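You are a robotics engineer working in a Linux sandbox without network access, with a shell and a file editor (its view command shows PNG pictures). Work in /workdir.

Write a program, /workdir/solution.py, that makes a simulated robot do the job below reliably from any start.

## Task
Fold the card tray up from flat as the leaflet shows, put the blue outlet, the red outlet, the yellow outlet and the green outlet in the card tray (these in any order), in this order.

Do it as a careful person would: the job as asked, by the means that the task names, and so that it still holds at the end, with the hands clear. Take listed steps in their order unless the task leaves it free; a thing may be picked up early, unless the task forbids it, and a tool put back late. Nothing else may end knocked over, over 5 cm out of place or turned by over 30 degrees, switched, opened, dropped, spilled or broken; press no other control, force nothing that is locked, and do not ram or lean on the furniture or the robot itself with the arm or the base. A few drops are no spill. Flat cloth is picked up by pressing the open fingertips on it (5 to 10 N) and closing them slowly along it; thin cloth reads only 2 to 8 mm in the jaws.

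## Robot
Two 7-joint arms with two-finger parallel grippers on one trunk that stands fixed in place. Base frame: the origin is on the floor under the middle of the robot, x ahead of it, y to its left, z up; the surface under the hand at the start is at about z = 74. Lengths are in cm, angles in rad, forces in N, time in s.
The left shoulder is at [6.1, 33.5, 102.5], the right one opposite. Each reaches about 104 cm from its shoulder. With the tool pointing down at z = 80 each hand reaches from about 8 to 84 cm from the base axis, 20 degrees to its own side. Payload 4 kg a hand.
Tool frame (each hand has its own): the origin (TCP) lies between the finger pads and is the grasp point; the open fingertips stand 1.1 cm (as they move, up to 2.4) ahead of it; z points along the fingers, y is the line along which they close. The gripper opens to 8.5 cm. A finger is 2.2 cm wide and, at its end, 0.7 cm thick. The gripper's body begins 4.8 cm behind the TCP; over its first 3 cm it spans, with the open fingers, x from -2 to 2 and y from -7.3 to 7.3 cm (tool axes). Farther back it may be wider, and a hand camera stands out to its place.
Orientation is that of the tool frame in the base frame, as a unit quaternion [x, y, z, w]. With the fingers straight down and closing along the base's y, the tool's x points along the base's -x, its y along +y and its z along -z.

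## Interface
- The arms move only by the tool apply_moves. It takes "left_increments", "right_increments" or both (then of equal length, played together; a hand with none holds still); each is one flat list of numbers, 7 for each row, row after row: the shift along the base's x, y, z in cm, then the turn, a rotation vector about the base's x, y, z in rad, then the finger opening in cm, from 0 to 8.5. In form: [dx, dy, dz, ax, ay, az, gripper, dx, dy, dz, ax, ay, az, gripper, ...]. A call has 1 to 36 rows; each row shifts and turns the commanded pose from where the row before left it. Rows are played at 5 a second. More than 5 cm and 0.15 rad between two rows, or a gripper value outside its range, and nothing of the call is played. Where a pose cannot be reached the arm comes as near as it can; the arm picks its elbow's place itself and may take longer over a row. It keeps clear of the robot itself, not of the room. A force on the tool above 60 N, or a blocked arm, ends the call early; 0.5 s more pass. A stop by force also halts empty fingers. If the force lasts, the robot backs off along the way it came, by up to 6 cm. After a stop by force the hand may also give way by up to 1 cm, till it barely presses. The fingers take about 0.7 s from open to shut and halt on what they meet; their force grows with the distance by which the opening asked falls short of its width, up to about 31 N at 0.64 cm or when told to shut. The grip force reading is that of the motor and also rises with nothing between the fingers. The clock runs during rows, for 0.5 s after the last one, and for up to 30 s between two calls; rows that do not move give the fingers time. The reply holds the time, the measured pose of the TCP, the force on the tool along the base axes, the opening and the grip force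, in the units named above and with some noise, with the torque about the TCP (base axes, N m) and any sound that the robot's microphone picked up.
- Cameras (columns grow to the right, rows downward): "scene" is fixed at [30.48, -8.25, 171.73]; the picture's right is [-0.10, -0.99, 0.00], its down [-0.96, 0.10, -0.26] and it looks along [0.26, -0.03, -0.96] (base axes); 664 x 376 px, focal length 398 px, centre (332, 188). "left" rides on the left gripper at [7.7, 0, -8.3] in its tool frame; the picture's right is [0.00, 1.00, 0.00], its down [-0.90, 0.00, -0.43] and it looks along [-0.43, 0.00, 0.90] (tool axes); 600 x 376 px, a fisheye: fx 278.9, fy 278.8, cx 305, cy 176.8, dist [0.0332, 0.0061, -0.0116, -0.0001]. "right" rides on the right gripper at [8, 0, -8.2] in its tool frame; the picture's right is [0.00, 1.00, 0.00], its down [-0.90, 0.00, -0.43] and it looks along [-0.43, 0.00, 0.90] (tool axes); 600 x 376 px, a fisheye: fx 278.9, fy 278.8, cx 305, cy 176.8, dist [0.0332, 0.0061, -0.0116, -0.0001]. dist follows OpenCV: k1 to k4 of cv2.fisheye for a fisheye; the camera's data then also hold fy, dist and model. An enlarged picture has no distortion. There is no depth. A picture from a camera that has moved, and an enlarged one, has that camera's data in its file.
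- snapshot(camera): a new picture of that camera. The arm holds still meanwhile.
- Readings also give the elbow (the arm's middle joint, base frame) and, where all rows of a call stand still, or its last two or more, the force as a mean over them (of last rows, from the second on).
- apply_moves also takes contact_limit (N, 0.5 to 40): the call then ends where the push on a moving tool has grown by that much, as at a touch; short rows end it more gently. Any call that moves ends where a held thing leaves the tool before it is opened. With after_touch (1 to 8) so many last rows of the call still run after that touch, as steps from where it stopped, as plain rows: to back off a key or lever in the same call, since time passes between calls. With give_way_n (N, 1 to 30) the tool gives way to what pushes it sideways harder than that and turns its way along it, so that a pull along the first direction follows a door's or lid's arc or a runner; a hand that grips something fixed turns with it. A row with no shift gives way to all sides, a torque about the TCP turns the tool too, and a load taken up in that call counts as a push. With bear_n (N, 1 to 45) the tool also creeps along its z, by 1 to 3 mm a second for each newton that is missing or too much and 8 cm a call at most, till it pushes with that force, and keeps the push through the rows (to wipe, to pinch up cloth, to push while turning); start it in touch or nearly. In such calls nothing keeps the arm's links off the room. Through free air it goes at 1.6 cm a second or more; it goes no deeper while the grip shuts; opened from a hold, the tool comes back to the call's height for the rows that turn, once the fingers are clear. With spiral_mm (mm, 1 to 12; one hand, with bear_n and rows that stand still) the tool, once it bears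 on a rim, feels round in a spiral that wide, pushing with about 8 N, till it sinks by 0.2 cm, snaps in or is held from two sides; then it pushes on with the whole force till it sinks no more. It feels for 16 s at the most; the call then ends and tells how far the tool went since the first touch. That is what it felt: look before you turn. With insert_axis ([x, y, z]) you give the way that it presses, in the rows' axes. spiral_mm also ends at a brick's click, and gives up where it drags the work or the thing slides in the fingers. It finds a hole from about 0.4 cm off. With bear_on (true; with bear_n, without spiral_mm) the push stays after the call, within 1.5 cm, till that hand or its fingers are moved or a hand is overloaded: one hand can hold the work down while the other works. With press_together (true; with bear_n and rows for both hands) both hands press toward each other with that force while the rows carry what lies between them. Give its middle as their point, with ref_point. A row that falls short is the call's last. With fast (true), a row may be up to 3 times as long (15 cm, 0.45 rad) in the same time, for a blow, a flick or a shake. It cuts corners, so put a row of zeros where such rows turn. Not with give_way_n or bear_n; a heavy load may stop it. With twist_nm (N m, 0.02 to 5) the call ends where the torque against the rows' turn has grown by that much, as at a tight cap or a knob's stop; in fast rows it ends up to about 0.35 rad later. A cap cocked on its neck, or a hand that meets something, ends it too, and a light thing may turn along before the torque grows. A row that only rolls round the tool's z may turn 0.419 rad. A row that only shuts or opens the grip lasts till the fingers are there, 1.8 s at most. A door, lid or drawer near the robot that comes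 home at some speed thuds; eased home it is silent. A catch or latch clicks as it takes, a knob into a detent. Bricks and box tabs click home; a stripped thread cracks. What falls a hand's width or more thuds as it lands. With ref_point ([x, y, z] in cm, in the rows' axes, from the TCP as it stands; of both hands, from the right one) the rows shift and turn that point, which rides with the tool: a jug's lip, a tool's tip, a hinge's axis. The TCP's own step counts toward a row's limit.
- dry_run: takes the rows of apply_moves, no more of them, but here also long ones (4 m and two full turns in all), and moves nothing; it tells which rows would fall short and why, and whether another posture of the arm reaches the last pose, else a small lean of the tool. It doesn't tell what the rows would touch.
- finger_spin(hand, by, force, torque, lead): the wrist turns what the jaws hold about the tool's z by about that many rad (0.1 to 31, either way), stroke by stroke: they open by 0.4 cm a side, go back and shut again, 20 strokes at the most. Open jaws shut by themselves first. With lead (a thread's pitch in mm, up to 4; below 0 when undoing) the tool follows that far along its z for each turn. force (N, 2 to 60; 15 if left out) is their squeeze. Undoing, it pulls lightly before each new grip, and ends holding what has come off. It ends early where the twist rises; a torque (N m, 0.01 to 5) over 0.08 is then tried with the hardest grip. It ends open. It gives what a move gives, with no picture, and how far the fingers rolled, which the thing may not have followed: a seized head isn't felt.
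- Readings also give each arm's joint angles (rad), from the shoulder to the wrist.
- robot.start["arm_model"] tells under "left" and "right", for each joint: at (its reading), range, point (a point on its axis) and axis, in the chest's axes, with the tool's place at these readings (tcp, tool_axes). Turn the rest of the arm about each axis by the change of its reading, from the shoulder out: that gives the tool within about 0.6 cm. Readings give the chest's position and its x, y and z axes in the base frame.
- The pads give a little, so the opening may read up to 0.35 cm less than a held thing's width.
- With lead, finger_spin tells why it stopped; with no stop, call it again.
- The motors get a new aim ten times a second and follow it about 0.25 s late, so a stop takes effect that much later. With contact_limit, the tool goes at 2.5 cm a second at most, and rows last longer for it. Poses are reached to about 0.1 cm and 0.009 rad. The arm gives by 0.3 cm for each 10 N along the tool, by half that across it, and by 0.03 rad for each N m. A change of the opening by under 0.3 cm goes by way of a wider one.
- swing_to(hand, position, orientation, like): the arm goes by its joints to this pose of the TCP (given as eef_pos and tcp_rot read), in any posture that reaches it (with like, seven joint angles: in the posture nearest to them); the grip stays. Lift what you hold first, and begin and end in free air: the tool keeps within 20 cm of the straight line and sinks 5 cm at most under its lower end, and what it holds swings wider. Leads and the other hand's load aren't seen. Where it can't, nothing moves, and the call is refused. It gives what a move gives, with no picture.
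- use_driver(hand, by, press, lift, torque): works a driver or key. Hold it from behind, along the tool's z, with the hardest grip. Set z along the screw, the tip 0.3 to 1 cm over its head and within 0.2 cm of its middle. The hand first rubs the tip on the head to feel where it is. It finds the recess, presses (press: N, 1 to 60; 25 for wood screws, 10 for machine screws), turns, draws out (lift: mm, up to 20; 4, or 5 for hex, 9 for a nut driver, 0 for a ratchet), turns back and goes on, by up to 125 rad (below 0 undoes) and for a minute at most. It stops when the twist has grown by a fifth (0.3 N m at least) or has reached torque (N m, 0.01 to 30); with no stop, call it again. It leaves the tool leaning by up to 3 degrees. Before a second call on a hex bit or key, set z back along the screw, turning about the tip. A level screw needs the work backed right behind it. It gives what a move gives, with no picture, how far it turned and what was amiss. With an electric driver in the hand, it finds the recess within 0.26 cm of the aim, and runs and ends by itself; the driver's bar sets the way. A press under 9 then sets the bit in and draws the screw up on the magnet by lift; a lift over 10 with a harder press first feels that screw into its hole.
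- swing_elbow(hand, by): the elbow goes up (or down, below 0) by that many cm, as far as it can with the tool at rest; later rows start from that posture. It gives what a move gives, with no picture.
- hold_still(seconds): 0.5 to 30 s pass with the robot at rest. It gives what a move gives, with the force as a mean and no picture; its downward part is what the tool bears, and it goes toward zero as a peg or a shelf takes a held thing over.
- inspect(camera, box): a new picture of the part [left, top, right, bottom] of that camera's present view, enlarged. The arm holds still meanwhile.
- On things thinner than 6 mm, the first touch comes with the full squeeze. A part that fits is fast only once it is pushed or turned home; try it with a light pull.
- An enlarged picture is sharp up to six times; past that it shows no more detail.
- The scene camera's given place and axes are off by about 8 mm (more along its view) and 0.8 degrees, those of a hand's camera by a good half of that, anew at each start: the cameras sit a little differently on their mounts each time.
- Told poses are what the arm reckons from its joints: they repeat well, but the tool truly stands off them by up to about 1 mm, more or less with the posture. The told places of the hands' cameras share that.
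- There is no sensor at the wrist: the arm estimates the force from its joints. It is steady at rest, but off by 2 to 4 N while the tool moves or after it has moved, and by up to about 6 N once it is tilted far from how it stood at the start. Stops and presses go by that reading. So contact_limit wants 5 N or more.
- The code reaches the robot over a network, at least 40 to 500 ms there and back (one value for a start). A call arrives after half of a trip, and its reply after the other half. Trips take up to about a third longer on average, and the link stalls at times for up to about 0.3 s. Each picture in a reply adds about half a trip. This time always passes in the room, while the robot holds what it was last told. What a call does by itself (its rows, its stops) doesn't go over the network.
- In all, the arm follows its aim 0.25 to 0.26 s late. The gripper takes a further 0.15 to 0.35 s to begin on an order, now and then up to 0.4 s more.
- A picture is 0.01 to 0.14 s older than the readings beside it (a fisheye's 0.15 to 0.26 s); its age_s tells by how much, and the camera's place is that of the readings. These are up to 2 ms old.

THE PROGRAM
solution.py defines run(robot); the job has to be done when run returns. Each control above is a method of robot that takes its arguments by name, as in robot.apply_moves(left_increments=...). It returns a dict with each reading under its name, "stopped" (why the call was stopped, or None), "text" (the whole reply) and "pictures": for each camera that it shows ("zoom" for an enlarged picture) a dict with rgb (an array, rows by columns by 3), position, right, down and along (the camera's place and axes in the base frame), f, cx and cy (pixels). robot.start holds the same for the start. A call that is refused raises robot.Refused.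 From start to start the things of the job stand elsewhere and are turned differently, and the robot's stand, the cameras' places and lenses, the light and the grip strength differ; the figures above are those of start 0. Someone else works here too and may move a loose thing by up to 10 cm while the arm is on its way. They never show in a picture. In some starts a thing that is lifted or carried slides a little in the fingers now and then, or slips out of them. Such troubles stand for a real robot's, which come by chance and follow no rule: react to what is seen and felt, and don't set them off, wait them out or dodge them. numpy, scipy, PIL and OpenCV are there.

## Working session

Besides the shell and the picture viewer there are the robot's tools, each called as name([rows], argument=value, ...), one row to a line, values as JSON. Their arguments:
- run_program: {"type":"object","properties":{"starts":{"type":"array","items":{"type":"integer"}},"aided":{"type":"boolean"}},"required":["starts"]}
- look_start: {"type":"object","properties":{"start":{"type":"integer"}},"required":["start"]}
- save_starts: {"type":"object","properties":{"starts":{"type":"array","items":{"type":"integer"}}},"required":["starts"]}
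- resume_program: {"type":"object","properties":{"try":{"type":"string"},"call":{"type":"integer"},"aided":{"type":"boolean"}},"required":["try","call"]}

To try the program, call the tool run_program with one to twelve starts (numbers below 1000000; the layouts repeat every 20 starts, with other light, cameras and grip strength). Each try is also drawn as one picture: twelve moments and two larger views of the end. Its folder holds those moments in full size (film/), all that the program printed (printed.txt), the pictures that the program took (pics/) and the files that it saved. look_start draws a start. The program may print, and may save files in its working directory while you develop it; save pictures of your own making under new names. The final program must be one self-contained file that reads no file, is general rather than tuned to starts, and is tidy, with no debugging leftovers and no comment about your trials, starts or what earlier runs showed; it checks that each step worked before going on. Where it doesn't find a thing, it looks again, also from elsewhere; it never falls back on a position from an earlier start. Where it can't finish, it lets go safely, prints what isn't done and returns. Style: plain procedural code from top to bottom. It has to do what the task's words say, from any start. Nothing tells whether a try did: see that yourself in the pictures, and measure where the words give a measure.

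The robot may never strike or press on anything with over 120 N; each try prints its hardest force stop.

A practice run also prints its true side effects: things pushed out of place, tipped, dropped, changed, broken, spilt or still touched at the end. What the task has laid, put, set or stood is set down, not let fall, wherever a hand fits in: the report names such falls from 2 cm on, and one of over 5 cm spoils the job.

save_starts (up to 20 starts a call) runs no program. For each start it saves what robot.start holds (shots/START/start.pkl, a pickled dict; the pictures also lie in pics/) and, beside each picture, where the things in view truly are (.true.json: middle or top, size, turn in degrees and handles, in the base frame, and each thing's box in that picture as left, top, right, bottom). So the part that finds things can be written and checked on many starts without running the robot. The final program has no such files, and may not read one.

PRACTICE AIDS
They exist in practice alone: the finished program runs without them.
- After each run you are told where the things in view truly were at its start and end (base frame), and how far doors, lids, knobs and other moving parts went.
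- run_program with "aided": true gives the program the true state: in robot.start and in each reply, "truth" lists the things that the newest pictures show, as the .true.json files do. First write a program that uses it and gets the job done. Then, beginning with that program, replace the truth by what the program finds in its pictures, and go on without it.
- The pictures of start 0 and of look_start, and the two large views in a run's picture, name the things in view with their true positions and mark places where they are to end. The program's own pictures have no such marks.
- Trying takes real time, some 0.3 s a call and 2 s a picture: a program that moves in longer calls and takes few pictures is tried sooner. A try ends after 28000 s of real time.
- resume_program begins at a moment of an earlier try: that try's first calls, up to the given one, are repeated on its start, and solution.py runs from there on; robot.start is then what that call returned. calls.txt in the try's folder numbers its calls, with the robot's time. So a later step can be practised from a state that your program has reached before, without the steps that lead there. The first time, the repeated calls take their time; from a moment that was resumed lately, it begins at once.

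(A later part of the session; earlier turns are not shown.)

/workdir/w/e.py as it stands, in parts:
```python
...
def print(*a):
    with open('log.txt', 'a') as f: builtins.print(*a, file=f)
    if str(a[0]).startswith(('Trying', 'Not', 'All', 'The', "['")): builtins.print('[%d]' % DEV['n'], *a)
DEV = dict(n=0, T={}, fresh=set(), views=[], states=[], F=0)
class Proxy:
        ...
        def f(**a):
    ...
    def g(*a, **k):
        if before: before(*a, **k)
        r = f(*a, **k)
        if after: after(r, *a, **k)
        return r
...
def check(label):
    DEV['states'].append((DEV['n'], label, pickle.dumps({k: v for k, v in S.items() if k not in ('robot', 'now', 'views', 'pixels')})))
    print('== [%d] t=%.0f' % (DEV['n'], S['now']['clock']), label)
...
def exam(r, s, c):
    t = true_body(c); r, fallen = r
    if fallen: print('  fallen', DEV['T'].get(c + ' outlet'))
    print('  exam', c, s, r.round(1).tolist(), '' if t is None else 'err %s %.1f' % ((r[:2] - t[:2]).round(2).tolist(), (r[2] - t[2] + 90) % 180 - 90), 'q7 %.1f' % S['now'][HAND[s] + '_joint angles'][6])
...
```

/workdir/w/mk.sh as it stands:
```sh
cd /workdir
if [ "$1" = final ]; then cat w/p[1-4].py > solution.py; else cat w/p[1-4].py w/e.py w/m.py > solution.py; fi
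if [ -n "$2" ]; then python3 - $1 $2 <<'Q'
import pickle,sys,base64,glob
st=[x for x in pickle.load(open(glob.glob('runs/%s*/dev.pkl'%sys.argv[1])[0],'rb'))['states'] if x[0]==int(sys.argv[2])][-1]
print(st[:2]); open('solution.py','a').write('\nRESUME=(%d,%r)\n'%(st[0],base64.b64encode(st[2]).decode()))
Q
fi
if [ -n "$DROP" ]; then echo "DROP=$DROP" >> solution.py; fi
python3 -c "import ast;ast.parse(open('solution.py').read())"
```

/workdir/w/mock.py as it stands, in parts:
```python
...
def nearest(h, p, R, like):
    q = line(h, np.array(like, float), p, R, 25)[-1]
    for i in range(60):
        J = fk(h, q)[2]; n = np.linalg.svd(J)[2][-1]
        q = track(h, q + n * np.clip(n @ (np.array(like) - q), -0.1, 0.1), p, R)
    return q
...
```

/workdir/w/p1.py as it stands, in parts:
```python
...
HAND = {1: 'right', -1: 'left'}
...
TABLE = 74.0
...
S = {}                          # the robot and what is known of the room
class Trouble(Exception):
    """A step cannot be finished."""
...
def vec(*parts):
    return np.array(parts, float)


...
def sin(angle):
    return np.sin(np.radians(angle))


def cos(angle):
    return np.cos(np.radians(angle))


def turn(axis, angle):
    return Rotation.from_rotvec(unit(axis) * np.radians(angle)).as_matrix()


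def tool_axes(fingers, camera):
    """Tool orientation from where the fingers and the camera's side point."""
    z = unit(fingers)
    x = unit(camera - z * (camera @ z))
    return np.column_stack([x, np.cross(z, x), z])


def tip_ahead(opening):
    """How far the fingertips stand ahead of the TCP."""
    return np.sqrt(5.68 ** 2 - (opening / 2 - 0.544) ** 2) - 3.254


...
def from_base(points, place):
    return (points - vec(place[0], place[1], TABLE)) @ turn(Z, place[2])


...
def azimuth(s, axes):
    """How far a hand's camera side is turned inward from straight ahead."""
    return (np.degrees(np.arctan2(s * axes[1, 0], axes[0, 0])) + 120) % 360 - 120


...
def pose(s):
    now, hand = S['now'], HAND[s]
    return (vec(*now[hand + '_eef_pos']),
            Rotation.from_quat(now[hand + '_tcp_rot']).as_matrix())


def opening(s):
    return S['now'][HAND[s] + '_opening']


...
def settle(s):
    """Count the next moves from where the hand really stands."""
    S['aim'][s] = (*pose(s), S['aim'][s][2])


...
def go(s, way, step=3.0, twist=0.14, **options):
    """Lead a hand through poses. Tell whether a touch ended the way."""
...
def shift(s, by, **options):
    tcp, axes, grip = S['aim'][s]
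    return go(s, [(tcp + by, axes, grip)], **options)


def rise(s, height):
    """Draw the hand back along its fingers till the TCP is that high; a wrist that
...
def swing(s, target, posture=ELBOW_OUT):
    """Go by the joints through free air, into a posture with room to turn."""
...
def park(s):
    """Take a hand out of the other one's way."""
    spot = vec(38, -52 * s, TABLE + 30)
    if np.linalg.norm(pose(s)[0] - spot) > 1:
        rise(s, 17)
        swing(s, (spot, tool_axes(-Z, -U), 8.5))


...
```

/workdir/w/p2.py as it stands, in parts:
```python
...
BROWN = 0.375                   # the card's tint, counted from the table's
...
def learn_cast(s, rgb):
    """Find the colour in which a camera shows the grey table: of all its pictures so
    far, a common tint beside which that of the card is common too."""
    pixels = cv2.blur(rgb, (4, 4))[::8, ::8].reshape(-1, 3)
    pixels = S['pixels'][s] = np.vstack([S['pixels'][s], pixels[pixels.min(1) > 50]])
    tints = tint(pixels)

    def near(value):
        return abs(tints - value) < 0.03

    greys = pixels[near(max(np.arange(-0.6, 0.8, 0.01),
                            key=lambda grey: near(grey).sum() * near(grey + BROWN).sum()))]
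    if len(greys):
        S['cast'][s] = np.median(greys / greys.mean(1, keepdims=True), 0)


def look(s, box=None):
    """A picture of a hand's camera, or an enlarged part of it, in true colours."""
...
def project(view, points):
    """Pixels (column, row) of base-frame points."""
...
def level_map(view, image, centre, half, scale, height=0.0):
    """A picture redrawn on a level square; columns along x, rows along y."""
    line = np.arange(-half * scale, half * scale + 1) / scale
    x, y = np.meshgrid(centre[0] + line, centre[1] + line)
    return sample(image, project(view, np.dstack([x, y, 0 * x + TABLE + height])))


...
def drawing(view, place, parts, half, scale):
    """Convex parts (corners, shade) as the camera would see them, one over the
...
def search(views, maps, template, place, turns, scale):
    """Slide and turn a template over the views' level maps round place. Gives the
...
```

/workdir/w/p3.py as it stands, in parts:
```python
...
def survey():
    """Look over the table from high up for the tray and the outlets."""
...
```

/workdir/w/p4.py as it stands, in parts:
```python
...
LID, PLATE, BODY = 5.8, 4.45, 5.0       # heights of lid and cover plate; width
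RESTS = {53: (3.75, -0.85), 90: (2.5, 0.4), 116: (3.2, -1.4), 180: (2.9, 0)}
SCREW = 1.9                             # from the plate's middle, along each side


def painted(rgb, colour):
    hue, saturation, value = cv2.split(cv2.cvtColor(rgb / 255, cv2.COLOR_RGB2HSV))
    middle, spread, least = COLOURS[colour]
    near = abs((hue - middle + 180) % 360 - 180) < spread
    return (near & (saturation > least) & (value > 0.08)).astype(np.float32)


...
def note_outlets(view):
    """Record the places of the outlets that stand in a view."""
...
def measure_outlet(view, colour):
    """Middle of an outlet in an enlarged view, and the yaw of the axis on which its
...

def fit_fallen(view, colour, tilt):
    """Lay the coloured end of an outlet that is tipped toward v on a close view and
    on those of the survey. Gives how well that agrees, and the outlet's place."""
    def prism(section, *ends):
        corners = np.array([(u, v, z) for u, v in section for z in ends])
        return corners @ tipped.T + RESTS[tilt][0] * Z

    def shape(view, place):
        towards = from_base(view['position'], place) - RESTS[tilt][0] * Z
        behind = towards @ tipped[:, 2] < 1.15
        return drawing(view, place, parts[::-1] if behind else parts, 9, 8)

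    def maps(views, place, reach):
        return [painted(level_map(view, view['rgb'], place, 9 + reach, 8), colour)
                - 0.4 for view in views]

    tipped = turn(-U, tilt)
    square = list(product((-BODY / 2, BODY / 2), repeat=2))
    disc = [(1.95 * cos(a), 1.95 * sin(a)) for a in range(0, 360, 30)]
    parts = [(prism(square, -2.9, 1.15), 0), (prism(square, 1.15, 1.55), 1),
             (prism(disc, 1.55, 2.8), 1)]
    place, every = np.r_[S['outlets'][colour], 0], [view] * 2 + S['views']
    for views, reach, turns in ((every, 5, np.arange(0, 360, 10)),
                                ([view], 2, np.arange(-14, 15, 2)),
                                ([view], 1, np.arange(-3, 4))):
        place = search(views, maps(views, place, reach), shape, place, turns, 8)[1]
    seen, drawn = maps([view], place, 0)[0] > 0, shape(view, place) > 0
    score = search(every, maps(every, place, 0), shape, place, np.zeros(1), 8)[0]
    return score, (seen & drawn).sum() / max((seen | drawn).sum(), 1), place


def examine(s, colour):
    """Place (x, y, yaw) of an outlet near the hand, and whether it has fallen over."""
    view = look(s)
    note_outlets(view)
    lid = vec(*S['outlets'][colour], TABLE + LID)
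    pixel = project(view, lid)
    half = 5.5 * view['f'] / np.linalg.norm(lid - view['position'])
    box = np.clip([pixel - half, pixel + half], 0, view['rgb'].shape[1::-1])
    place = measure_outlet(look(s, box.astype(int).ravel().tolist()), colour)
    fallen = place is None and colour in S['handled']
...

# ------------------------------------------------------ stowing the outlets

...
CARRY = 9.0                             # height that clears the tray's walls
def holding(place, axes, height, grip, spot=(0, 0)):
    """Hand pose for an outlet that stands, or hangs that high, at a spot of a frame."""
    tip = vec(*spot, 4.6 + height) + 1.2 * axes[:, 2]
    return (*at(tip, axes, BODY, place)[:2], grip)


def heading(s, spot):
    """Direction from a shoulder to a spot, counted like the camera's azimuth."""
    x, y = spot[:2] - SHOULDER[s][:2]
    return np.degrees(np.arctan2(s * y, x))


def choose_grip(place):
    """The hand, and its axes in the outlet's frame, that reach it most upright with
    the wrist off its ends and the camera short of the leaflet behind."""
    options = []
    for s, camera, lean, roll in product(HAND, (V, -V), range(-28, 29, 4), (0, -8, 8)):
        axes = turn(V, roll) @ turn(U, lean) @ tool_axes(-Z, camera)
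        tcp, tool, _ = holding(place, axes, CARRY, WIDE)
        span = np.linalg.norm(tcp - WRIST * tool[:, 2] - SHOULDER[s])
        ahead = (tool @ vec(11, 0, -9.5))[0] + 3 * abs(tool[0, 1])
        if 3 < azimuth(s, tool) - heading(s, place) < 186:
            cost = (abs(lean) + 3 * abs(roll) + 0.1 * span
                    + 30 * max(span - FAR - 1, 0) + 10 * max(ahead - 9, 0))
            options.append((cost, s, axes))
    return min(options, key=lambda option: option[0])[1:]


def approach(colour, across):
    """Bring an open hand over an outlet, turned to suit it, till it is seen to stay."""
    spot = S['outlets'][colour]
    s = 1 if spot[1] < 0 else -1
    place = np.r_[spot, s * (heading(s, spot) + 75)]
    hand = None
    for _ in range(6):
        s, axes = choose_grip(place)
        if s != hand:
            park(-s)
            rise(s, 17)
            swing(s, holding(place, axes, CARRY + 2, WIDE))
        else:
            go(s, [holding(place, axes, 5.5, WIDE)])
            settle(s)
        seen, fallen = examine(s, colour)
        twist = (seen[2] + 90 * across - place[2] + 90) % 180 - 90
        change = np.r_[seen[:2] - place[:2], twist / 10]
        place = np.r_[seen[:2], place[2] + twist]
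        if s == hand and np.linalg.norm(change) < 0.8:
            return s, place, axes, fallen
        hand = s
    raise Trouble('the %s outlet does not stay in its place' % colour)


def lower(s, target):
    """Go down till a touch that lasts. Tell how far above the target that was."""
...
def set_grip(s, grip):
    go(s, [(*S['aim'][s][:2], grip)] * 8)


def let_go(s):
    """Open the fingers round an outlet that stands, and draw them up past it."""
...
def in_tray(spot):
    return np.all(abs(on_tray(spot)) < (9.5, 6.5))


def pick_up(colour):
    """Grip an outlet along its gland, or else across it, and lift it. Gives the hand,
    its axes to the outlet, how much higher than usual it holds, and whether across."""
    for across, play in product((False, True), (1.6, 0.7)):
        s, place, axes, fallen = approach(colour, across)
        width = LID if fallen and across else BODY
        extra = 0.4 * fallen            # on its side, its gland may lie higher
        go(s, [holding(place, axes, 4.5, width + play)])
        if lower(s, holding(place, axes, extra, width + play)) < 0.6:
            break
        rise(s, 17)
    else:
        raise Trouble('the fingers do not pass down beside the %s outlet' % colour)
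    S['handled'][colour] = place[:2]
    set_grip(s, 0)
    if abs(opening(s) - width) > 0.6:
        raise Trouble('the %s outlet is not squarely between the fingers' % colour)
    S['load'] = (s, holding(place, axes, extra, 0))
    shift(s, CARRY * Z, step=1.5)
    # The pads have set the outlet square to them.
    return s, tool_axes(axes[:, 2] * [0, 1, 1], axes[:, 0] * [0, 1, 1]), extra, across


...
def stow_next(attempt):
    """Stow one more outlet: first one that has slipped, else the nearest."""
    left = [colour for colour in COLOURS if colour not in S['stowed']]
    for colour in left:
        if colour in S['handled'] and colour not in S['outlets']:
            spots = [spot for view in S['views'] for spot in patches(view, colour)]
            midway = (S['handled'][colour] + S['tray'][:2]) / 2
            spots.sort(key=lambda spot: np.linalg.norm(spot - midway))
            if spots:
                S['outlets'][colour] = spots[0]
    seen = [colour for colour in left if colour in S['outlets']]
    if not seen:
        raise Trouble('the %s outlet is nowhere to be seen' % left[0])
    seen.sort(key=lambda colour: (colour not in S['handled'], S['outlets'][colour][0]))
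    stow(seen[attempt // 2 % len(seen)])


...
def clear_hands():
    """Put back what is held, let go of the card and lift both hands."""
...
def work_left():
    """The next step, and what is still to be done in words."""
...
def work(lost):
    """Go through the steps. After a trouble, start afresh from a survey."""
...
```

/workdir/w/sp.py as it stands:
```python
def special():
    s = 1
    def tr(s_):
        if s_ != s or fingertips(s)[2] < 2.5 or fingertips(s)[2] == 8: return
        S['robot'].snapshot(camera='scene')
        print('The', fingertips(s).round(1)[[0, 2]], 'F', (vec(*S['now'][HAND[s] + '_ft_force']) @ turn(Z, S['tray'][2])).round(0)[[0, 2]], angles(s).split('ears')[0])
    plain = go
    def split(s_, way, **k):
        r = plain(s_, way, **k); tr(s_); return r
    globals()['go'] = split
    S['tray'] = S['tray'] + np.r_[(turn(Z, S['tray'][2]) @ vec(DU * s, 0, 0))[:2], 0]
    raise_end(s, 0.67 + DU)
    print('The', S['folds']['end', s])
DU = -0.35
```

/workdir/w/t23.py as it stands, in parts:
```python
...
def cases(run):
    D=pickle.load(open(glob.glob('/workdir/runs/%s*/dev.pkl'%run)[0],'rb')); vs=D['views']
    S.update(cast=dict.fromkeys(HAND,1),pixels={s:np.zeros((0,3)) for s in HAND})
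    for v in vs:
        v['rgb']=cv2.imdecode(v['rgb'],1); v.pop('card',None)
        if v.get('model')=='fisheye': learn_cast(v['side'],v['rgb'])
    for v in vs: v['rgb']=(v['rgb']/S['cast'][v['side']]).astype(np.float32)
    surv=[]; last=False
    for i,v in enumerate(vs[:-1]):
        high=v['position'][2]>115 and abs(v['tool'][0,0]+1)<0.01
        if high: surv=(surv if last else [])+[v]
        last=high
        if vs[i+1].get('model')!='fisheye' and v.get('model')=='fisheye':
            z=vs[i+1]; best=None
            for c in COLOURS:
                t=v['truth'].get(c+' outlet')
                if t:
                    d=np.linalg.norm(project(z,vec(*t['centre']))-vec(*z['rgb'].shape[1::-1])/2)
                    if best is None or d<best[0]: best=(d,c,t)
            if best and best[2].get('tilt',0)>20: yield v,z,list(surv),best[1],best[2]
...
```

```bash
cd /workdir/w; python3 - <<'Q'
s=open('t23.py').read()
s=s.replace("z=vs[i+1]; best=None","z=vs[i+1]; best=None; S['mount']=v['mount']")
open('t23.py','w').write(s)
Q
cd /workdir; timeout 550 python3 w/t23.py 057_start103 041_start60 046_start66 046_start78 046_start80; ls runs | tail -80 | tr '\n' ' '
```

```text
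057_start103 397 green tilt 116 [53.6, -7.6, 76.7] -96.0 6 3.5s 53:-119/0.38 90:130/0.68 116:222/0.83 180:-2/0.10 [53.1 -7.6 85. ]
057_start103 402 green tilt 116 [53.6, -7.6, 76.7] -96.0 6 3.5s 53:-59/0.58 90:118/0.54 116:238/0.72 180:-0/0.17 [53.  -7.7 80. ]
057_start103 407 green tilt 116 [53.6, -7.6, 76.7] -96.0 6 3.7s 53:-52/0.53 90:128/0.49 116:221/0.68 180:-10/0.17 [53.1 -7.5 89. ]
041_start60 384 yellow tilt 90 [55.9, -27.8, 76.5] 102.0 6 3.8s 53:-71/0.34 90:241/0.68 116:193/0.49 180:-21/0.02 [ 56.6 -28.2 326. ]
041_start60 389 yellow tilt 90 [55.9, -27.8, 76.5] 102.0 6 3.9s 53:7/0.57 90:290/0.66 116:244/0.55 180:-22/0.06 [ 56.6 -28.1 325. ]
046_start66 534 yellow tilt 90 [55.5, 17.5, 76.5] 37.0 6 3.2s 53:-193/0.31 90:131/0.79 116:60/0.50 180:-28/0.11 [ 55.4  16.8 262. ]
046_start66 539 yellow tilt 90 [55.5, 17.5, 76.5] 37.0 6 3.3s 53:-214/0.29 90:124/0.79 116:49/0.38 180:-21/0.29 [ 55.4  16.8 263. ]
019_start13 020_start13 021_start13 022_start13 023_start13 024_start13 025_start13 026_start13 027_start13 028_start13 029_start20 029_start21 029_start24 029_start27 029_start30 029_start39 030_start20 030_start24 030_start27 030_start39 031_start39 032_start39 033_start39 034_start39 035_start39 036_start39 037_start39 038_start41 038_start47 038_start48 039_start42 039_start43 039_start44 039_start48 040_start45 040_start46 040_start49 040_start60 041_start60 042_start46 042_start50 042_start51 042_start52 042_start53 042_start54 043_start40 043_start55 043_start56 043_start57 043_start58 043_start59 044_start60 045_start60 046_start66 046_start73 046_start78 046_start80 047_start73 048_start73 049_start73 050_start61 050_start62 050_start63 050_start64 050_start73 050_start93 051_start61 052_start61 053_start61 054_start61 055_start101 055_start102 055_start103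 055_start104 055_start105 055_start106 057_start101 057_start103 057_start104 057_start106 
```

```bash
cd /workdir/w; python3 - <<'Q'
s=open('p4.py').read()
s=s.replace("""RESTS = {53: (3.75, -0.85), 90: (2.5, 0.4), 116: (3.2, -1.4), 180: (2.9, 0)}
SCREW = 1.9                             # from the plate's middle, along each side
""","""SCREW = 1.9                             # from the plate's middle, along each side
# An outlet that has fallen lies on its side or leans on its cable gland. For each
# such tilt: the height of its middle, and how much higher than usual it is held.
RESTS = {53: (3.75, -0.85), 90: (2.5, 0.4), 116: (3.2, -1.4)}
""")
a=s.index("def fit_fallen("); b=s.index("# ------------------------------------------------------ stowing")
s=s[:a]+'''def fit_fallen(view, colour, tilt):
    """Lay the coloured end of an outlet that is tipped toward v on a close view and
    on those of the survey. Gives how well that agrees, the tilt and the place."""
    def prism(section, *ends):
        corners = np.array([(u, v, z) for u, v in section for z in ends])
        return corners @ tipped.T + middle

    def shape(view, place):
        behind = (from_base(view['position'], place) - middle) @ tipped[:, 2] < 1.15
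        return drawing(view, place, parts[::-1] if behind else parts, 9, 8)

    def maps(views, place, reach):
        return [painted(level_map(view, view['rgb'], place, 9 + reach, 8), colour)
                - 0.4 for view in views]

    tipped, middle = turn(-U, tilt), RESTS[tilt][0] * Z
    square = list(product((-BODY / 2, BODY / 2), repeat=2))
    disc = [(1.95 * cos(a), 1.95 * sin(a)) for a in range(0, 360, 30)]
    parts = [(prism(square, -2.9, 1.15), 0), (prism(square, 1.15, 1.55), 1),
             (prism(disc, 1.55, 2.8), 1)]
    place, every = np.r_[S['outlets'][colour], 0], [view] * 2 + S['views']
    for views, reach, turns in ((every, 5, np.arange(0, 360, 10)),
                                ([view], 2, np.arange(-14, 15, 2)),
                                ([view], 1, np.arange(-3, 4))):
        place = search(views, maps(views, place, reach), shape, place, turns, 8)[1]
    seen, drawn = maps([view], place, 0)[0] > 0, shape(view, place) > 0
    score = search(every, maps(every, place, 0), shape, place, np.zeros(1), 8)[0]
    return score, tilt, place if (seen & drawn).sum() > 0.45 * (seen | drawn).sum() else None


def examine(s, colour):
    """Place (x, y, yaw) and tilt of an outlet near the hand."""
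    view = look(s)
    note_outlets(view)
    lid = vec(*S['outlets'][colour], TABLE + LID)
    pixel = project(view, lid)
    half = 5.5 * view['f'] / np.linalg.norm(lid - view['position'])
    box = np.clip([pixel - half, pixel + half], 0, view['rgb'].shape[1::-1])
    place = measure_outlet(look(s, box.astype(int).ravel().tolist()), colour)
    tilt = 0
    if place is None and colour in S['handled']:
        _, tilt, place = max(fit_fallen(view, colour, tilt) for tilt in RESTS)
    if place is None:
        raise Trouble('the %s outlet is not where the hand looks' % colour)
    S['outlets'][colour] = place[:2]
    return place, tilt


'''+s[b:]
s=s.replace("""    score = search(every, maps(every, place, 0), shape, place, np.zeros(1), 8)[0]
    return score, tilt, place if (seen & drawn).sum() > 0.45 * (seen | drawn).sum() else None
""","""    covered = (seen & drawn).sum() > 0.45 * (seen | drawn).sum()
    score = search(every, maps(every, place, 0), shape, place, np.zeros(1), 8)[0]
    return score, tilt, place if covered else None
""")
s=s.replace('''def choose_grip(place):
    """The hand, and its axes in the outlet's frame, that reach it most upright with
    the wrist off its ends and the camera short of the leaflet behind."""''','''def choose_grip(place, slant):
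    """The hand, and its axes in the outlet's frame, that reach it most upright with
    the wrist off its ends and the camera short of the leaflet behind. The hand will
    lean by slant more when it sets the outlet down."""''')
s=s.replace("cost = (abs(lean) + 3 * abs(roll)","cost = (abs(lean + slant / 2) + 3 * abs(roll)")
s=s.replace("""    hand = None
    for _ in range(6):
        s, axes = choose_grip(place)
""","""    hand, slant = None, 0
    for _ in range(6):
        s, axes = choose_grip(place, slant)
""")
s=s.replace("seen, fallen = examine(s, colour)","seen, tilt = examine(s, colour)")
s=s.replace("""        if s == hand and np.linalg.norm(change) < 0.8:
            return s, place, axes, fallen
""","""        slant = (tilt - 90) * cos(seen[2] - place[2]) if tilt else 0
        if s == hand and np.linalg.norm(change) < 0.8:
            return s, place, axes, tilt, slant
""")
s=s.replace("""        s, place, axes, fallen = approach(colour, across)
        width = LID if fallen and across else BODY
        extra = 0.4 * fallen            # on its side, its gland may lie higher
""","""        s, place, axes, tilt, slant = approach(colour, across)
        width = LID if tilt and across else BODY
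        extra = RESTS[tilt][1] if tilt else 0
""")
s=s.replace("""    # The pads have set the outlet square to them.
""","""    # The pads have set the outlet square to them; one that leant is to lie level.
    axes = turn(U, slant) @ axes
""")
s=s.replace('''"""Stow one more outlet: first one that has slipped, else the nearest."""''','''"""Stow the nearest outlet. One that has slipped may need more room and comes last,
    unless it lies in the tray."""''')
s=s.replace("""    seen.sort(key=lambda colour: (colour not in S['handled'], S['outlets'][colour][0]))
""","""    seen.sort(key=lambda colour: (not in_tray(S['outlets'][colour]),
                                  colour in S['handled'], S['outlets'][colour][0]))
""")
open('p4.py','w').write(s)
Q
cat m.py; awk 'length>88{print FILENAME": "FNR}' p[1-4].py; grep -n "stow\|Trying\|LANDED" ../runs/057_start103/log.txt | head -30; cat sp.sh
```

```text
def dev_main(robot):
    lost = not RESUME
    #SPECIAL
    work(lost)
    clear_hands()
    for s in HAND: park(s)
    print('Not done:', work_left()[1])
p2.py: 68
65:== [323] t=840 stow('blue',)
71:== [348] t=895 stow('green',)
76:Trying again, since the outlet slipped out of the fingers
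77:   LANDED green [18.8  6.5  2.7] yaw -21 tilt 116
78:== [391] t=970 stow('green',)
83:Trying again, since the green outlet is not where the hand looks
84:== [435] t=1035 stow('yellow',)
90:   LANDED green [18.9  6.5  2.7] yaw -21 tilt 116
91:== [461] t=1083 stow('green',)
96:Trying again, since the green outlet is not where the hand looks
97:   LANDED green [18.9  6.5  2.7] yaw -21 tilt 116
98:== [505] t=1150 stow('green',)
101:Trying again, since the green outlet is not where the hand looks
102:== [544] t=1209 stow('red',)
108:   LANDED green [18.9  6.5  2.7] yaw -21 tilt 116
109:== [569] t=1255 stow('green',)
114:Trying again, since the green outlet is not where the hand looks
115:   LANDED green [18.9  6.5  2.7] yaw -21 tilt 116
116:== [613] t=1322 stow('green',)
121:Trying again, since the green outlet is not where the hand looks
122:   LANDED green [18.9  6.5  2.7] yaw -21 tilt 116
123:== [657] t=1388 stow('green',)
136:Trying again, since the green outlet does not stay in its place
137:   LANDED green [18.9  6.5  2.7] yaw -21 tilt 116
138:== [716] t=1471 stow('green',)
143:Trying again, since the green outlet is not where the hand looks
144:   LANDED green [18.9  6.5  2.7] yaw -21 tilt 116
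145:== [760] t=1537 stow('green',)
150:Trying again, since the green outlet is not where the hand looks
cd /workdir; python3 - <<'Q'
s=open('/workdir/w/m0.py').read()
open('/workdir/w/m.py','w').write(open('/workdir/w/sp.py').read()+s.replace('#SPECIAL','return special()'))
Q
sh w/mk.sh $1 $2; cp w/m0.py w/m.py
```

```bash
cd /workdir/w; python3 - <<'Q'
s=open('p2.py').read()
s=s.replace("""    greys = pixels[near(max(np.arange(-0.6, 0.8, 0.01),
                            key=lambda grey: near(grey).sum() * near(grey + BROWN).sum()))]
""","""    grey = max(np.arange(-0.6, 0.8, 0.01),
               key=lambda value: near(value).sum() * near(value + BROWN).sum())
    greys = pixels[near(grey)]
""")
open('p2.py','w').write(s)
s=open('e.py').read()
s=s.replace("if fallen: print('  fallen', DEV","if fallen: print('  fallen', fallen, DEV")
open('e.py','w').write(s)
Q
cd ..; sh w/mk.sh 057_start103 348
```

```text
(348, "stow('green',)")
```

resume_program(try="057_start103", call=348, aided=true)

```text
start 103: the program ran to its end; ended at 1213 s after 167 calls; force stops 0; side effects: none; picture: runs/058_start103/film.png
truly, at the start (base frame, cm): card tray middle [42.7, 2.4, 74.1], turned -69.0 degrees; blue outlet middle [58.9, 28.6, 76.9], turned 17.0 degrees; card tray inside top [43.1, 2.6, 74.3], turned -69.0 degrees; red outlet middle [69.3, 17.4, 76.9], turned -165.0 degrees; yellow outlet middle [68.0, 4.7, 76.9], turned -17.0 degrees; green outlet middle [64.1, -8.8, 76.9], turned -97.0 degrees; card tray right inner wall middle [50.5, -17.8, 74.1], turned to 0.0 degrees (shut 90.0, open 0.0); card tray right wall top middle [49.2, -14.3, 74.1], turned to 0.0 degrees (shut 90.0, open 0.0); card tray right outer wall middle [47.9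, -10.9, 74.1], turned to 0.0 degrees (shut 90.0, open 0.0); card tray left back ear middle [47.1, 18.6, 74.1], turned to 0.0 degrees (shut 90.0, open 0.0); card tray right back ear middle [56.8, -6.6, 74.1], turned to 0.0 degrees (shut 90.0, open 0.0); card tray right front ear middle [38.3, -13.7, 74.1], turned to 0.0 degrees (shut 90.0, open 0.0); card tray left wall top middle [36.2, 19.2, 74.1], turned to 0.0 degrees (shut 90.0, open 0.0); card tray left outer wall middle [37.6, 15.7, 74.1], turned to 0.0 degrees (shut 90.0, open 0.0); card tray left inner wall middle [34.9, 22.6, 74.1], turned to 0.0 degrees (shut 90.0, open 0.0); card tray back wall middle [52.1, 6.1, 74.1], turned to 0.0 degrees (shut 90.0, open 0.0)
truly, at the end (base frame, cm): card tray middle [42.5, 9.0, 74.1], turned -75.0 degrees; blue outlet middle [38.6, 11.9, 77.2], turned 15.0 degrees; card tray inside top [42.9, 9.1, 74.3], turned -75.0 degrees; red outlet middle [44.2, 14.6, 77.2], turned -165.0 degrees; yellow outlet middle [40.8, 3.4, 77.2], turned 15.0 degrees; green outlet middle [46.6, 5.0, 76.8], turned -178.0 degrees; lamp barrel middle [55.4, -48.5, 75.6], turned -90.0 degrees; frosted lens middle [55.4, -57.5, 75.2], turned -90.0 degrees; glare ring middle [55.4, -66.5, 74.9], turned -90.0 degrees; card tray left wall top middle [39.8, 19.2, 81.0], turned to 89.0 degrees (shut 90.0, open 0.0); heat sink middle [67.4, -55.5, 75.2], turned -90.0 degrees; card tray left back ear middle [43.5, 20.2, 77.6], turned to 89.6 degrees (shut 90.0, open 0.0); card tray left outer wall middle [39.7, 19.5, 77.6], turned to 89.6 degrees (shut 90.0, open 0.0); card tray left inner wall middle [39.9, 18.8, 77.6], turned to 90.4 degrees (shut 90.0, open 0.0); diode board middle [65.4, -66.0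, 74.9], turned -90.0 degrees
truly, parts that move: card tray right inner wall turns from 90 (shut) to 0 (open) degrees: 0 at the start, 0 to 109 on the way, 93.2 at the end; card tray right wall top turns from 90 (shut) to 0 (open) degrees: 0 at the start, 0 to 98 on the way, 86.2 at the end; card tray right outer wall turns from 90 (shut) to 0 (open) degrees: 0 at the start, 0 to 90.4 on the way, 89.6 at the end; card tray left back ear turns from 90 (shut) to 0 (open) degrees: 0 at the start, -39.4 to 146 on the way, 89.6 at the end; card tray right back ear turns from 90 (shut) to 0 (open) degrees: 0 at the start, -39.4 to 143.6 on the way, 89.6 at the end; card tray right front ear turns from 90 (shut) to 0 (open) degrees: 0 at the start, -27.9 to 145.9 on the way, 89.6 at the end; card tray left wall top turns from 90 (shut) to 0 (open) degrees: 0 at the start, 0 to 97.6 on the way, 89 at the end; card tray left outer wall turns from 90 (shut) to 0 (open) degrees: 0 at the start, 0 to 90.4 on the way, 89.6 at the end
[366] Trying again, since the outlet slipped out of the fingers
[462] Trying again, since the green outlet is not squarely between the fingers
[515] Not done: []
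```

```bash
cd /workdir; cat runs/058_start103/log.txt | cut -c1-220
```

```text
== [348] t=896 stow('green',)
  exam green 1 [64.7, -8.9, 173.1] err [0.05, -0.03] 0.1 q7 2.6
  exam green 1 [64.7, -8.9, 172.7] err [0.04, -0.07] -0.3 q7 0.9
   [363] lower -0.05 g6.60 [0.1, -1.3, -0.8]
   [366] STOP stopped in row 1 (right hand): the held thing left the tool; the commanded pose is now the
Trying again, since the outlet slipped out of the fingers
== [392] t=969 stow('yellow',)
  exam yellow -1 [68.1, 5.2, 73.0] err [-0.06, -0.05] 0.0 q7 2.7
  exam yellow -1 [68.1, 5.3, 73.3] err [-0.05, -0.02] 0.3 q7 2.8
   [407] lower -0.03 g6.60 [-0.9, 0.4, 1.6]
   [412] lower 1.43 g4.99 [0.6, -1.1, 2.4]
  see-1 [42.4, 9.0, -74.9] err[-0.08, 0.01, 0.08] BW=86 FW=86 LBE=90 LIW=90 LOW=90 LWT=89 RBE=90 RIW=93 ROW=90 RWT=86
== [418] t=1016 stow('red',)
  exam red -1 [69.4, 16.7, 104.1] err [-0.04, -0.08] -0.9 q7 2.6
  exam red -1 [69.4, 16.8, 104.6] err [-0.05, -0.04] -0.4 q7 2.4
   [431] lower 0.03 g6.60 [-0.8, 0.0, 2.3]
   [435] lower 0.95 g4.99 [0.6, -1.1, 2.7]
  see-1 [42.4, 8.9, -74.9] err[-0.08, -0.06, 0.06] BW=86 FW=86 LBE=90 LIW=90 LOW=90 LWT=89 RBE=90 RIW=93 ROW=90 RWT=86
   LANDED green [27.1 24.4  2.5] yaw -72 tilt 90
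== [441] t=1059 stow('green',)
  fallen 116 {'name': 'green outlet', 'centre': [73.0, -10.9, 76.5], 'size': [5.0, 6.2, 5.8], 'yaw': -147.0, 'tilt': 90, 'foot_top_z': [74.0, 79.0]}
  exam green 1 [73.1, -6.5, 155.0] err [-0.2, 4.9] 32.0 q7 2.7
  fallen 90 {'name': 'green outlet', 'centre': [73.0, -10.9, 76.5], 'size': [5.0, 6.2, 5.8], 'yaw': -147.0, 'tilt': 90, 'foot_top_z': [74.0, 79.0]}
  exam green 1 [72.2, -10.6, 349.0] err [-1.08, 0.78] 46.0 q7 0.7
  fallen 90 {'name': 'green outlet', 'centre': [73.0, -10.9, 76.5], 'size': [5.0, 6.2, 5.8], 'yaw': -147.0, 'tilt': 90, 'foot_top_z': [74.0, 79.0]}
  exam green 1 [72.2, -10.5, 348.0] err [-1.08, 0.9] 45.0 q7 0.9
   [461] lower -0.01 g6.63 [0.2, -1.2, -0.4]
Trying again, since the green outlet is not squarely between the fingers
   LANDED green [18.3 21.3  2.5] yaw -36 tilt 90
== [488] t=1145 stow('green',)
  fallen 90 {'name': 'green outlet', 'centre': [67.8, -3.2, 76.5], 'size': [5.0, 6.2, 5.8], 'yaw': -111.0, 'tilt': 90, 'foot_top_z': [74.0, 79.0]}
  exam green 1 [67.0, -2.9, 349.0] err [-1.4, 0.53] 10.0 q7 2.7
  fallen 90 {'name': 'green outlet', 'centre': [67.8, -3.2, 76.5], 'size': [5.0, 6.2, 5.8], 'yaw': -111.0, 'tilt': 90, 'foot_top_z': [74.0, 79.0]}
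  exam green 1 [67.0, -2.8, 348.0] err [-1.4, 0.66] 9.0 q7 0.7
   [503] lower 0.03 g6.63 [-0.2, -1.0, 0.5]
   [507] lower 0.98 g4.99 [0.6, 0.3, 0.1]
  see+1 [42.5, 9.0, -74.6] err[-0.02, -0.0, 0.35] BW=86 FW=86 LFE=90 LIW=90 LOW=90 LWT=89 RFE=90 RIW=93 ROW=90 RWT=86
Not done: []
```

View /workdir/runs/058_start103/film.png

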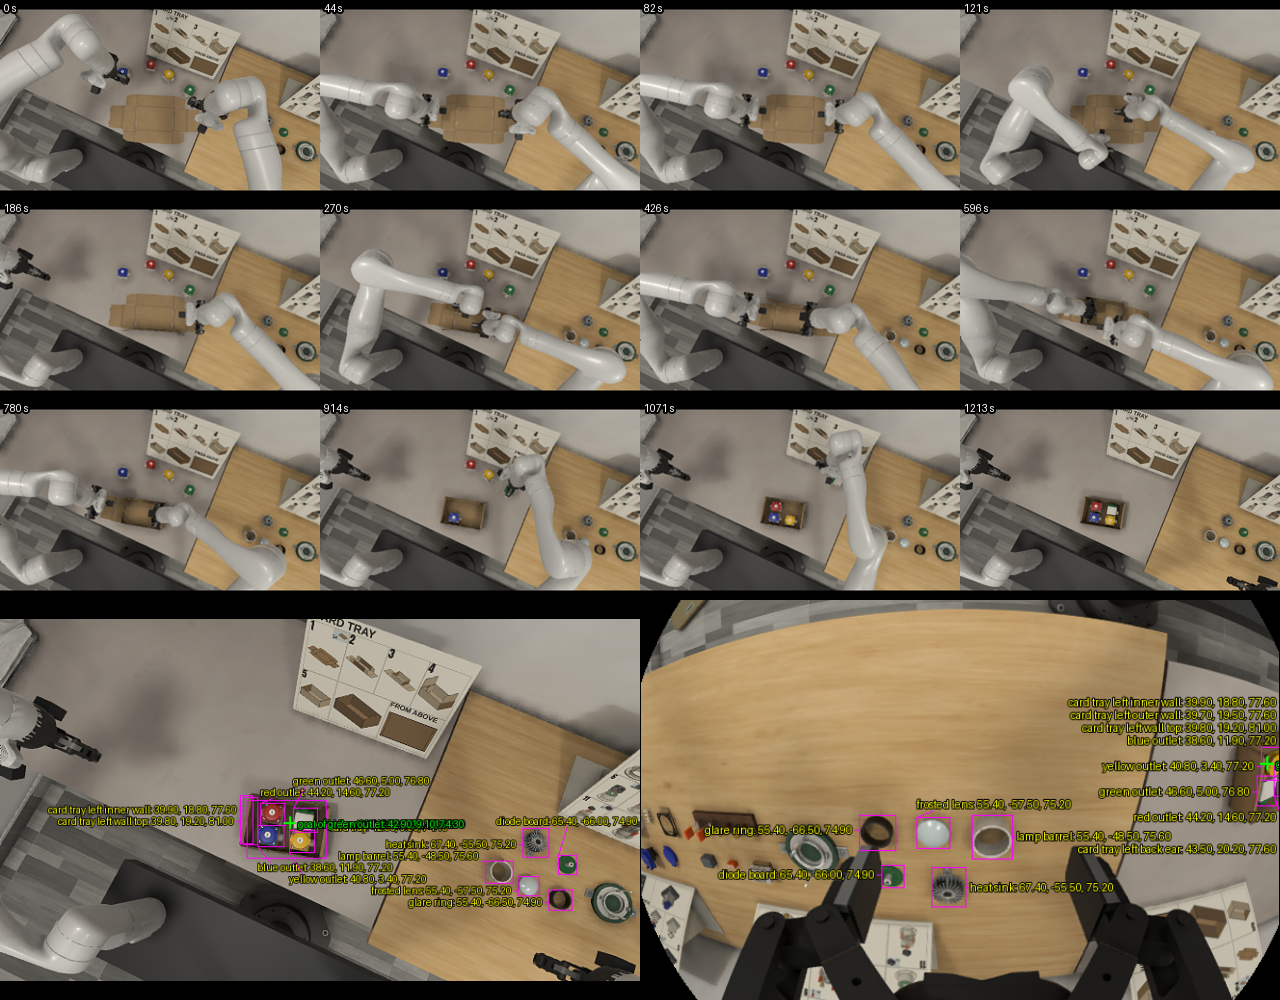

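```bash
cd /workdir; sed -n '108,120p' runs/058_start103/calls.txt | cut -c1-200; grep -n "^46[0-3]\|^ *46[0-3]" runs/058_start103/calls.txt | cut -c1-300; cat > w/sp.py <<'Q'
def special():
    work(True)
    clear_hands()
    for s in HAND: park(s)
    print('Not done:', work_left()[1])
Q
sh w/sp.sh 057_start103 391
```

```text
108 238.7 s apply_moves
109 239.9 s hold_still
110 240.1 s snapshot
111 245.5 s swing_to
112 247.2 s apply_moves
113 249.5 s apply_moves
114 254.0 s apply_moves
115 256.2 s apply_moves
116 258.3 s apply_moves
117 260.4 s apply_moves
118 262.4 s apply_moves
119 270.3 s apply_moves
120 272.7 s apply_moves
460:460 1097.0 s apply_moves
461:461 1100.5 s apply_moves
462:462 1103.8 s apply_moves
463:463 1106.6 s apply_moves
(391, "stow('green',)")
```

resume_program(try="057_start103", call=391, aided=true)

```text
start 103: the program ran to its end; ended at 1123 s after 84 calls; force stops 0; side effects: none; picture: runs/059_start103/film.png
truly, at the start (base frame, cm): card tray middle [42.7, 2.4, 74.1], turned -69.0 degrees; blue outlet middle [58.9, 28.6, 76.9], turned 17.0 degrees; card tray inside top [43.1, 2.6, 74.3], turned -69.0 degrees; red outlet middle [69.3, 17.4, 76.9], turned -165.0 degrees; yellow outlet middle [68.0, 4.7, 76.9], turned -17.0 degrees; green outlet middle [64.1, -8.8, 76.9], turned -97.0 degrees; card tray right inner wall middle [50.5, -17.8, 74.1], turned to 0.0 degrees (shut 90.0, open 0.0); card tray right wall top middle [49.2, -14.3, 74.1], turned to 0.0 degrees (shut 90.0, open 0.0); card tray right outer wall middle [47.9, -10.9, 74.1], turned to 0.0 degrees (shut 90.0, open 0.0); card tray left back ear middle [47.1, 18.6, 74.1], turned to 0.0 degrees (shut 90.0, open 0.0); card tray right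 back ear middle [56.8, -6.6, 74.1], turned to 0.0 degrees (shut 90.0, open 0.0); card tray right front ear middle [38.3, -13.7, 74.1], turned to 0.0 degrees (shut 90.0, open 0.0); card tray left wall top middle [36.2, 19.2, 74.1], turned to 0.0 degrees (shut 90.0, open 0.0); card tray left outer wall middle [37.6, 15.7, 74.1], turned to 0.0 degrees (shut 90.0, open 0.0); card tray left inner wall middle [34.9, 22.6, 74.1], turned to 0.0 degrees (shut 90.0, open 0.0); card tray back wall middle [52.1, 6.1, 74.1], turned to 0.0 degrees (shut 90.0, open 0.0)
truly, at the end (base frame, cm): card tray middle [42.5, 9.0, 74.1], turned -75.0 degrees; blue outlet middle [38.6, 11.9, 77.2], turned 15.0 degrees; card tray inside top [42.9, 9.1, 74.3], turned -75.0 degrees; red outlet middle [44.1, 14.5, 77.2], turned -165.0 degrees; yellow outlet middle [40.8, 3.5, 77.2], turned 15.0 degrees; green outlet middle [46.7, 5.0, 77.2], turned 15.0 degrees; lamp barrel middle [55.4, -48.5, 75.6], turned -90.0 degrees; frosted lens middle [55.4, -57.5, 75.2], turned -90.0 degrees; glare ring middle [55.4, -66.5, 74.9], turned -90.0 degrees; card tray left wall top middle [39.8, 19.2, 81.0], turned to 89.0 degrees (shut 90.0, open 0.0); heat sink middle [67.4, -55.5, 75.2], turned -90.0 degrees; card tray left back ear middle [43.5, 20.2, 77.6], turned to 89.6 degrees (shut 90.0, open 0.0); card tray left outer wall middle [39.7, 19.5, 77.6], turned to 89.6 degrees (shut 90.0, open 0.0); card tray left inner wall middle [39.9, 18.8, 77.6], turned to 90.4 degrees (shut 90.0, open 0.0); diode board middle [65.4, -66.0, 74.9], turned -90.0 degrees; card tray left front ear middle [36.1, 18.2, 77.6], turned to 89.6 degrees (shut 90.0, open 0.0)
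truly, parts that move: card tray right inner wall turns from 90 (shut) to 0 (open) degrees: 0 at the start, 0 to 93.2 on the way, 93.2 at the end; card tray right wall top turns from 90 (shut) to 0 (open) degrees: 0 at the start, 0 to 86.2 on the way, 86.2 at the end; card tray right outer wall turns from 90 (shut) to 0 (open) degrees: 0 at the start, 0 to 89.6 on the way, 89.6 at the end; card tray left back ear turns from 90 (shut) to 0 (open) degrees: 0 at the start, 0 to 89.6 on the way, 89.6 at the end; card tray right back ear turns from 90 (shut) to 0 (open) degrees: 0 at the start, 0 to 89.6 on the way, 89.6 at the end; card tray right front ear turns from 90 (shut) to 0 (open) degrees: 0 at the start, 0 to 89.6 on the way, 89.6 at the end; card tray left wall top turns from 90 (shut) to 0 (open) degrees: 0 at the start, 0 to 89 on the way, 89 at the end; card tray left outer wall turns from 90 (shut) to 0 (open) degrees: 0 at the start, 0 to 89.6 on the way, 89.6 at the end
[475] Not done: []
```

```bash
cd /workdir; cat runs/059_start103/log.txt | cut -c1-220; ls runs/059_start103/pics | tail -8
```

```text
== [399] t=978 stow('yellow',)
  exam yellow -1 [68.1, 5.2, 72.9] err [-0.08, -0.04] -0.1 q7 2.6
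  exam yellow -1 [68.1, 5.2, 72.5] err [-0.07, -0.04] -0.5 q7 2.7
   [414] lower -0.09 g6.60 [-0.1, -1.4, 0.9]
   [418] lower 0.79 g4.99 [-0.5, -1.1, 2.4]
  see-1 [42.4, 9.0, -75.0] err[-0.11, 0.01, 0.04] BW=86 FW=86 LBE=90 LIW=90 LOW=90 LWT=89 RFE=90 RIW=93 ROW=90 RWT=86
== [424] t=1025 stow('red',)
  exam red -1 [69.4, 16.7, 104.1] err [-0.03, -0.09] -0.9 q7 2.5
  exam red -1 [69.4, 16.8, 104.2] err [-0.02, -0.05] -0.8 q7 2.3
   [437] lower -0.17 g6.60 [-1.3, -1.7, 1.2]
   [441] lower 0.81 g4.99 [0.0, -0.9, 0.6]
  see-1 [42.4, 9.0, -75.0] err[-0.09, -0.03, 0.04] BW=86 FW=86 LBE=90 LFE=90 LIW=90 LOW=90 LWT=89 RIW=93 ROW=90 RWT=86
   LANDED green [17.4  0.7  2.9] yaw 79 tilt 0
== [447] t=1067 stow('green',)
  exam green 1 [47.5, -7.1, 93.9] err [-0.04, 0.03] -0.1 q7 2.1
  exam green 1 [47.6, -7.0, 94.0] err [0.01, 0.06] 0.0 q7 1.8
   [462] lower -0.02 g6.60 [-1.4, -2.1, -0.5]
   [467] lower 1.19 g4.99 [0.5, -1.8, 0.4]
  see+1 [42.4, 9.0, -74.9] err[-0.07, -0.0, 0.12] BW=86 FW=86 LFE=90 LIW=90 LOW=90 LWT=89 RFE=90 RIW=93 ROW=90 RWT=86
Not done: []
512_zoom.json
512_zoom.png
515_right.json
515_right.png
517_zoom.json
517_zoom.png
531_right.json
531_right.png
```

```bash
cd /workdir; cat > w/sp.py <<'Q'
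def grab_turn(s, c, g, angle, h0, h1):
    R = lambda a: turn(np.cross(Z, g), a)
    cam = max((g, -g), key=lambda k: -abs(azimuth(s, tool_axes(-Z, k)) - heading(s, c) - 90))
    A = tool_axes(-Z, cam); P = lambda h, a, o: (vec(c[0], c[1], TABLE + h) - R(a) @ A[:, 2] * (tip_ahead(5) - 1.2), R(a) @ A, o)
    rise(s, 17); swing(s, P(18, -angle / 2, 7)); go(s, [P(9, -angle / 2, 7), P(h0, -angle / 2, 7)], step=1); set_grip(s, 0)
    print('  grabbed', opening(s))
    go(s, [P(h0 + 2, -angle / 2, 0), P(h0 + 2, angle / 2, 0)], step=0.5, twist=0.06)
    go(s, [P(h1 - 0.5, angle / 2, 0)], step=0.2, contact_limit=6); settle(s); set_grip(s, 7); shift(s, 8 * Z, step=1); rise(s, 20); look(s)
def prop(colour, spot, steps):
    s, axes, extra, across = pick_up(colour)
    here = vec(*spot, 0)
    frame = max((np.r_[spot, y] for y in (90, -90)), key=lambda f: np.sum(turn(Z, f[2]) @ axes * pose(s)[1]))
    go(s, [holding(frame, axes, CARRY, 0)], step=2); lower(s, holding(frame, axes, -0.6, 0)); let_go(s); look(s)
    t = DEV['T'][colour + ' outlet']; g = vec(sin(t['yaw']), -cos(t['yaw']), 0); c = vec(*t['centre'][:2]) - 0.6 * g[:2]
    print('  put', t)
    grab_turn(s, c, g, 53, 3.2, 3.75); print('  now', DEV['T'][colour + ' outlet'])
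    if steps > 1:
        grab_turn(s, c, g, 63, 3.75, 3.2); print('  now', DEV['T'][colour + ' outlet'])
    S['handled'][colour] = np.array(spot, float)
def special():
    prop('green', (54, -16), 2)
    prop('blue', (52, 32), 1)
    check('propped')
    work(True)
    clear_hands()
    for s in HAND: park(s)
    print('Not done:', work_left()[1])
Q
sh w/sp.sh 057_start103 323
```

```text
(323, "stow('blue',)")
```

resume_program(try="057_start103", call=323, aided=true)

```text
start 103: the program ran to its end; ended at 880 s after 18 calls; force stops 0; side effects: tested was dropped, not set down; green outlet was let fall 9 cm into its place; picture: runs/060_start103/film.png
truly, at the start (base frame, cm): card tray middle [42.7, 2.4, 74.1], turned -69.0 degrees; blue outlet middle [58.9, 28.6, 76.9], turned 17.0 degrees; card tray inside top [43.1, 2.6, 74.3], turned -69.0 degrees; red outlet middle [69.3, 17.4, 76.9], turned -165.0 degrees; yellow outlet middle [68.0, 4.7, 76.9], turned -17.0 degrees; green outlet middle [64.1, -8.8, 76.9], turned -97.0 degrees; card tray right inner wall middle [50.5, -17.8, 74.1], turned to 0.0 degrees (shut 90.0, open 0.0); card tray right wall top middle [49.2, -14.3, 74.1], turned to 0.0 degrees (shut 90.0, open 0.0); card tray right outer wall middle [47.9, -10.9, 74.1], turned to 0.0 degrees (shut 90.0, open 0.0); card tray left back ear middle [47.1, 18.6, 74.1], turned to 0.0 degrees (shut 90.0, open 0.0); card tray right back ear middle [56.8, -6.6, 74.1], turned to 0.0 degrees (shut 90.0, open 0.0); card tray right front ear middle [38.3, -13.7, 74.1], turned to 0.0 degrees (shut 90.0, open 0.0); card tray left wall top middle [36.2, 19.2, 74.1], turned to 0.0 degrees (shut 90.0, open 0.0); card tray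 left outer wall middle [37.6, 15.7, 74.1], turned to 0.0 degrees (shut 90.0, open 0.0); card tray left inner wall middle [34.9, 22.6, 74.1], turned to 0.0 degrees (shut 90.0, open 0.0); card tray back wall middle [52.1, 6.1, 74.1], turned to 0.0 degrees (shut 90.0, open 0.0)
truly, at the end (base frame, cm): card tray middle [42.5, 9.0, 74.1], turned -75.0 degrees; blue outlet middle [58.9, 28.6, 76.9], turned 17.0 degrees; card tray inside top [42.9, 9.1, 74.3], turned -75.0 degrees; red outlet middle [69.3, 17.4, 76.9], turned -165.0 degrees; yellow outlet middle [68.0, 4.7, 76.9], turned -17.0 degrees; green outlet middle [66.3, -8.6, 76.5], turned -4.0 degrees; card tray right back ear middle [48.9, -0.1, 77.6], turned to 89.6 degrees (shut 90.0, open 0.0); card tray right wall top middle [45.2, -1.1, 81.0], turned to 86.2 degrees (shut 90.0, open 0.0); card tray right outer wall middle [45.3, -1.5, 77.6], turned to 89.6 degrees (shut 90.0, open 0.0); card tray right inner wall middle [45.1, -0.8, 77.6], turned to 93.2 degrees (shut 90.0, open 0.0); card tray leaflet middle [86.0, 2.3, 87.3], turned -87.0 degrees; card tray right front ear middle [41.5, -2.1, 77.6], turned to 89.6 degrees (shut 90.0, open 0.0); card tray back wall middle [49.1, 10.8, 77.6], turned to 86.1 degrees (shut 90.0, open 0.0); card tray front wall middle [35.9, 7.3, 77.6], turned to 86.3 degrees (shut 90.0, open 0.0); card tray left back ear middle [43.5, 20.2, 77.6], turned to 89.6 degrees (shut 90.0, open 0.0); card tray left wall top middle [39.8, 19.2, 81.0], turned to 89.0 degrees (shut 90.0, open 0.0)
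truly, parts that move: card tray right inner wall turns from 90 (shut) to 0 (open) degrees: 0 at the start, 0 to 109 on the way, 93.2 at the end; card tray right wall top turns from 90 (shut) to 0 (open) degrees: 0 at the start, 0 to 98 on the way, 86.2 at the end; card tray right outer wall turns from 90 (shut) to 0 (open) degrees: 0 at the start, 0 to 90.4 on the way, 89.6 at the end; card tray left back ear turns from 90 (shut) to 0 (open) degrees: 0 at the start, -39.4 to 146 on the way, 89.6 at the end; card tray right back ear turns from 90 (shut) to 0 (open) degrees: 0 at the start, -39.4 to 143.6 on the way, 89.6 at the end; card tray right front ear turns from 90 (shut) to 0 (open) degrees: 0 at the start, -27.9 to 145.9 on the way, 89.6 at the end; card tray left wall top turns from 90 (shut) to 0 (open) degrees: 0 at the start, 0 to 97.6 on the way, 89 at the end; card tray left outer wall turns from 90 (shut) to 0 (open) degrees: 0 at the start, 0 to 90.4 on the way, 89.6 at the end
[341] ['run', 'dev_main', 'special', 'prop', 'g', 'go'] <run_path>.Trouble: the outlet slipped out of the fingers
```

```bash
cd /workdir; cat runs/060_start103/log.txt | cut -c1-220
```

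```text
  exam green 1 [64.7, -8.9, 172.7] err [0.05, -0.01] -0.3 q7 2.6
  exam green 1 [64.7, -9.0, 172.4] err [0.02, -0.08] -0.6 q7 0.9
   [338] lower 0.01 g6.60 [-0.5, -1.1, -0.4]
   [341] STOP stopped in row 1 (right hand): the held thing left the tool; the commanded pose is now the
['run', 'dev_main', 'special', 'prop', 'g', 'go'] <run_path>.Trouble: the outlet slipped out of the fingers
```

```bash
cd /workdir; python3 - <<'Q'
s=open('w/sp.py').read()
s=s.replace("""    prop('green', (54, -16), 2)
    prop('blue', (52, 32), 1)
""","""    for a in (('blue', (50, 34), 2), ('red', (58, 22), 1)):
        try: prop(*a)
        except (Trouble, S['robot'].Refused) as e: print('Trying', e); clear_hands()
""")
open('w/sp.py','w').write(s)
Q
sh w/sp.sh 057_start103 323
```

```text
(323, "stow('blue',)")
```

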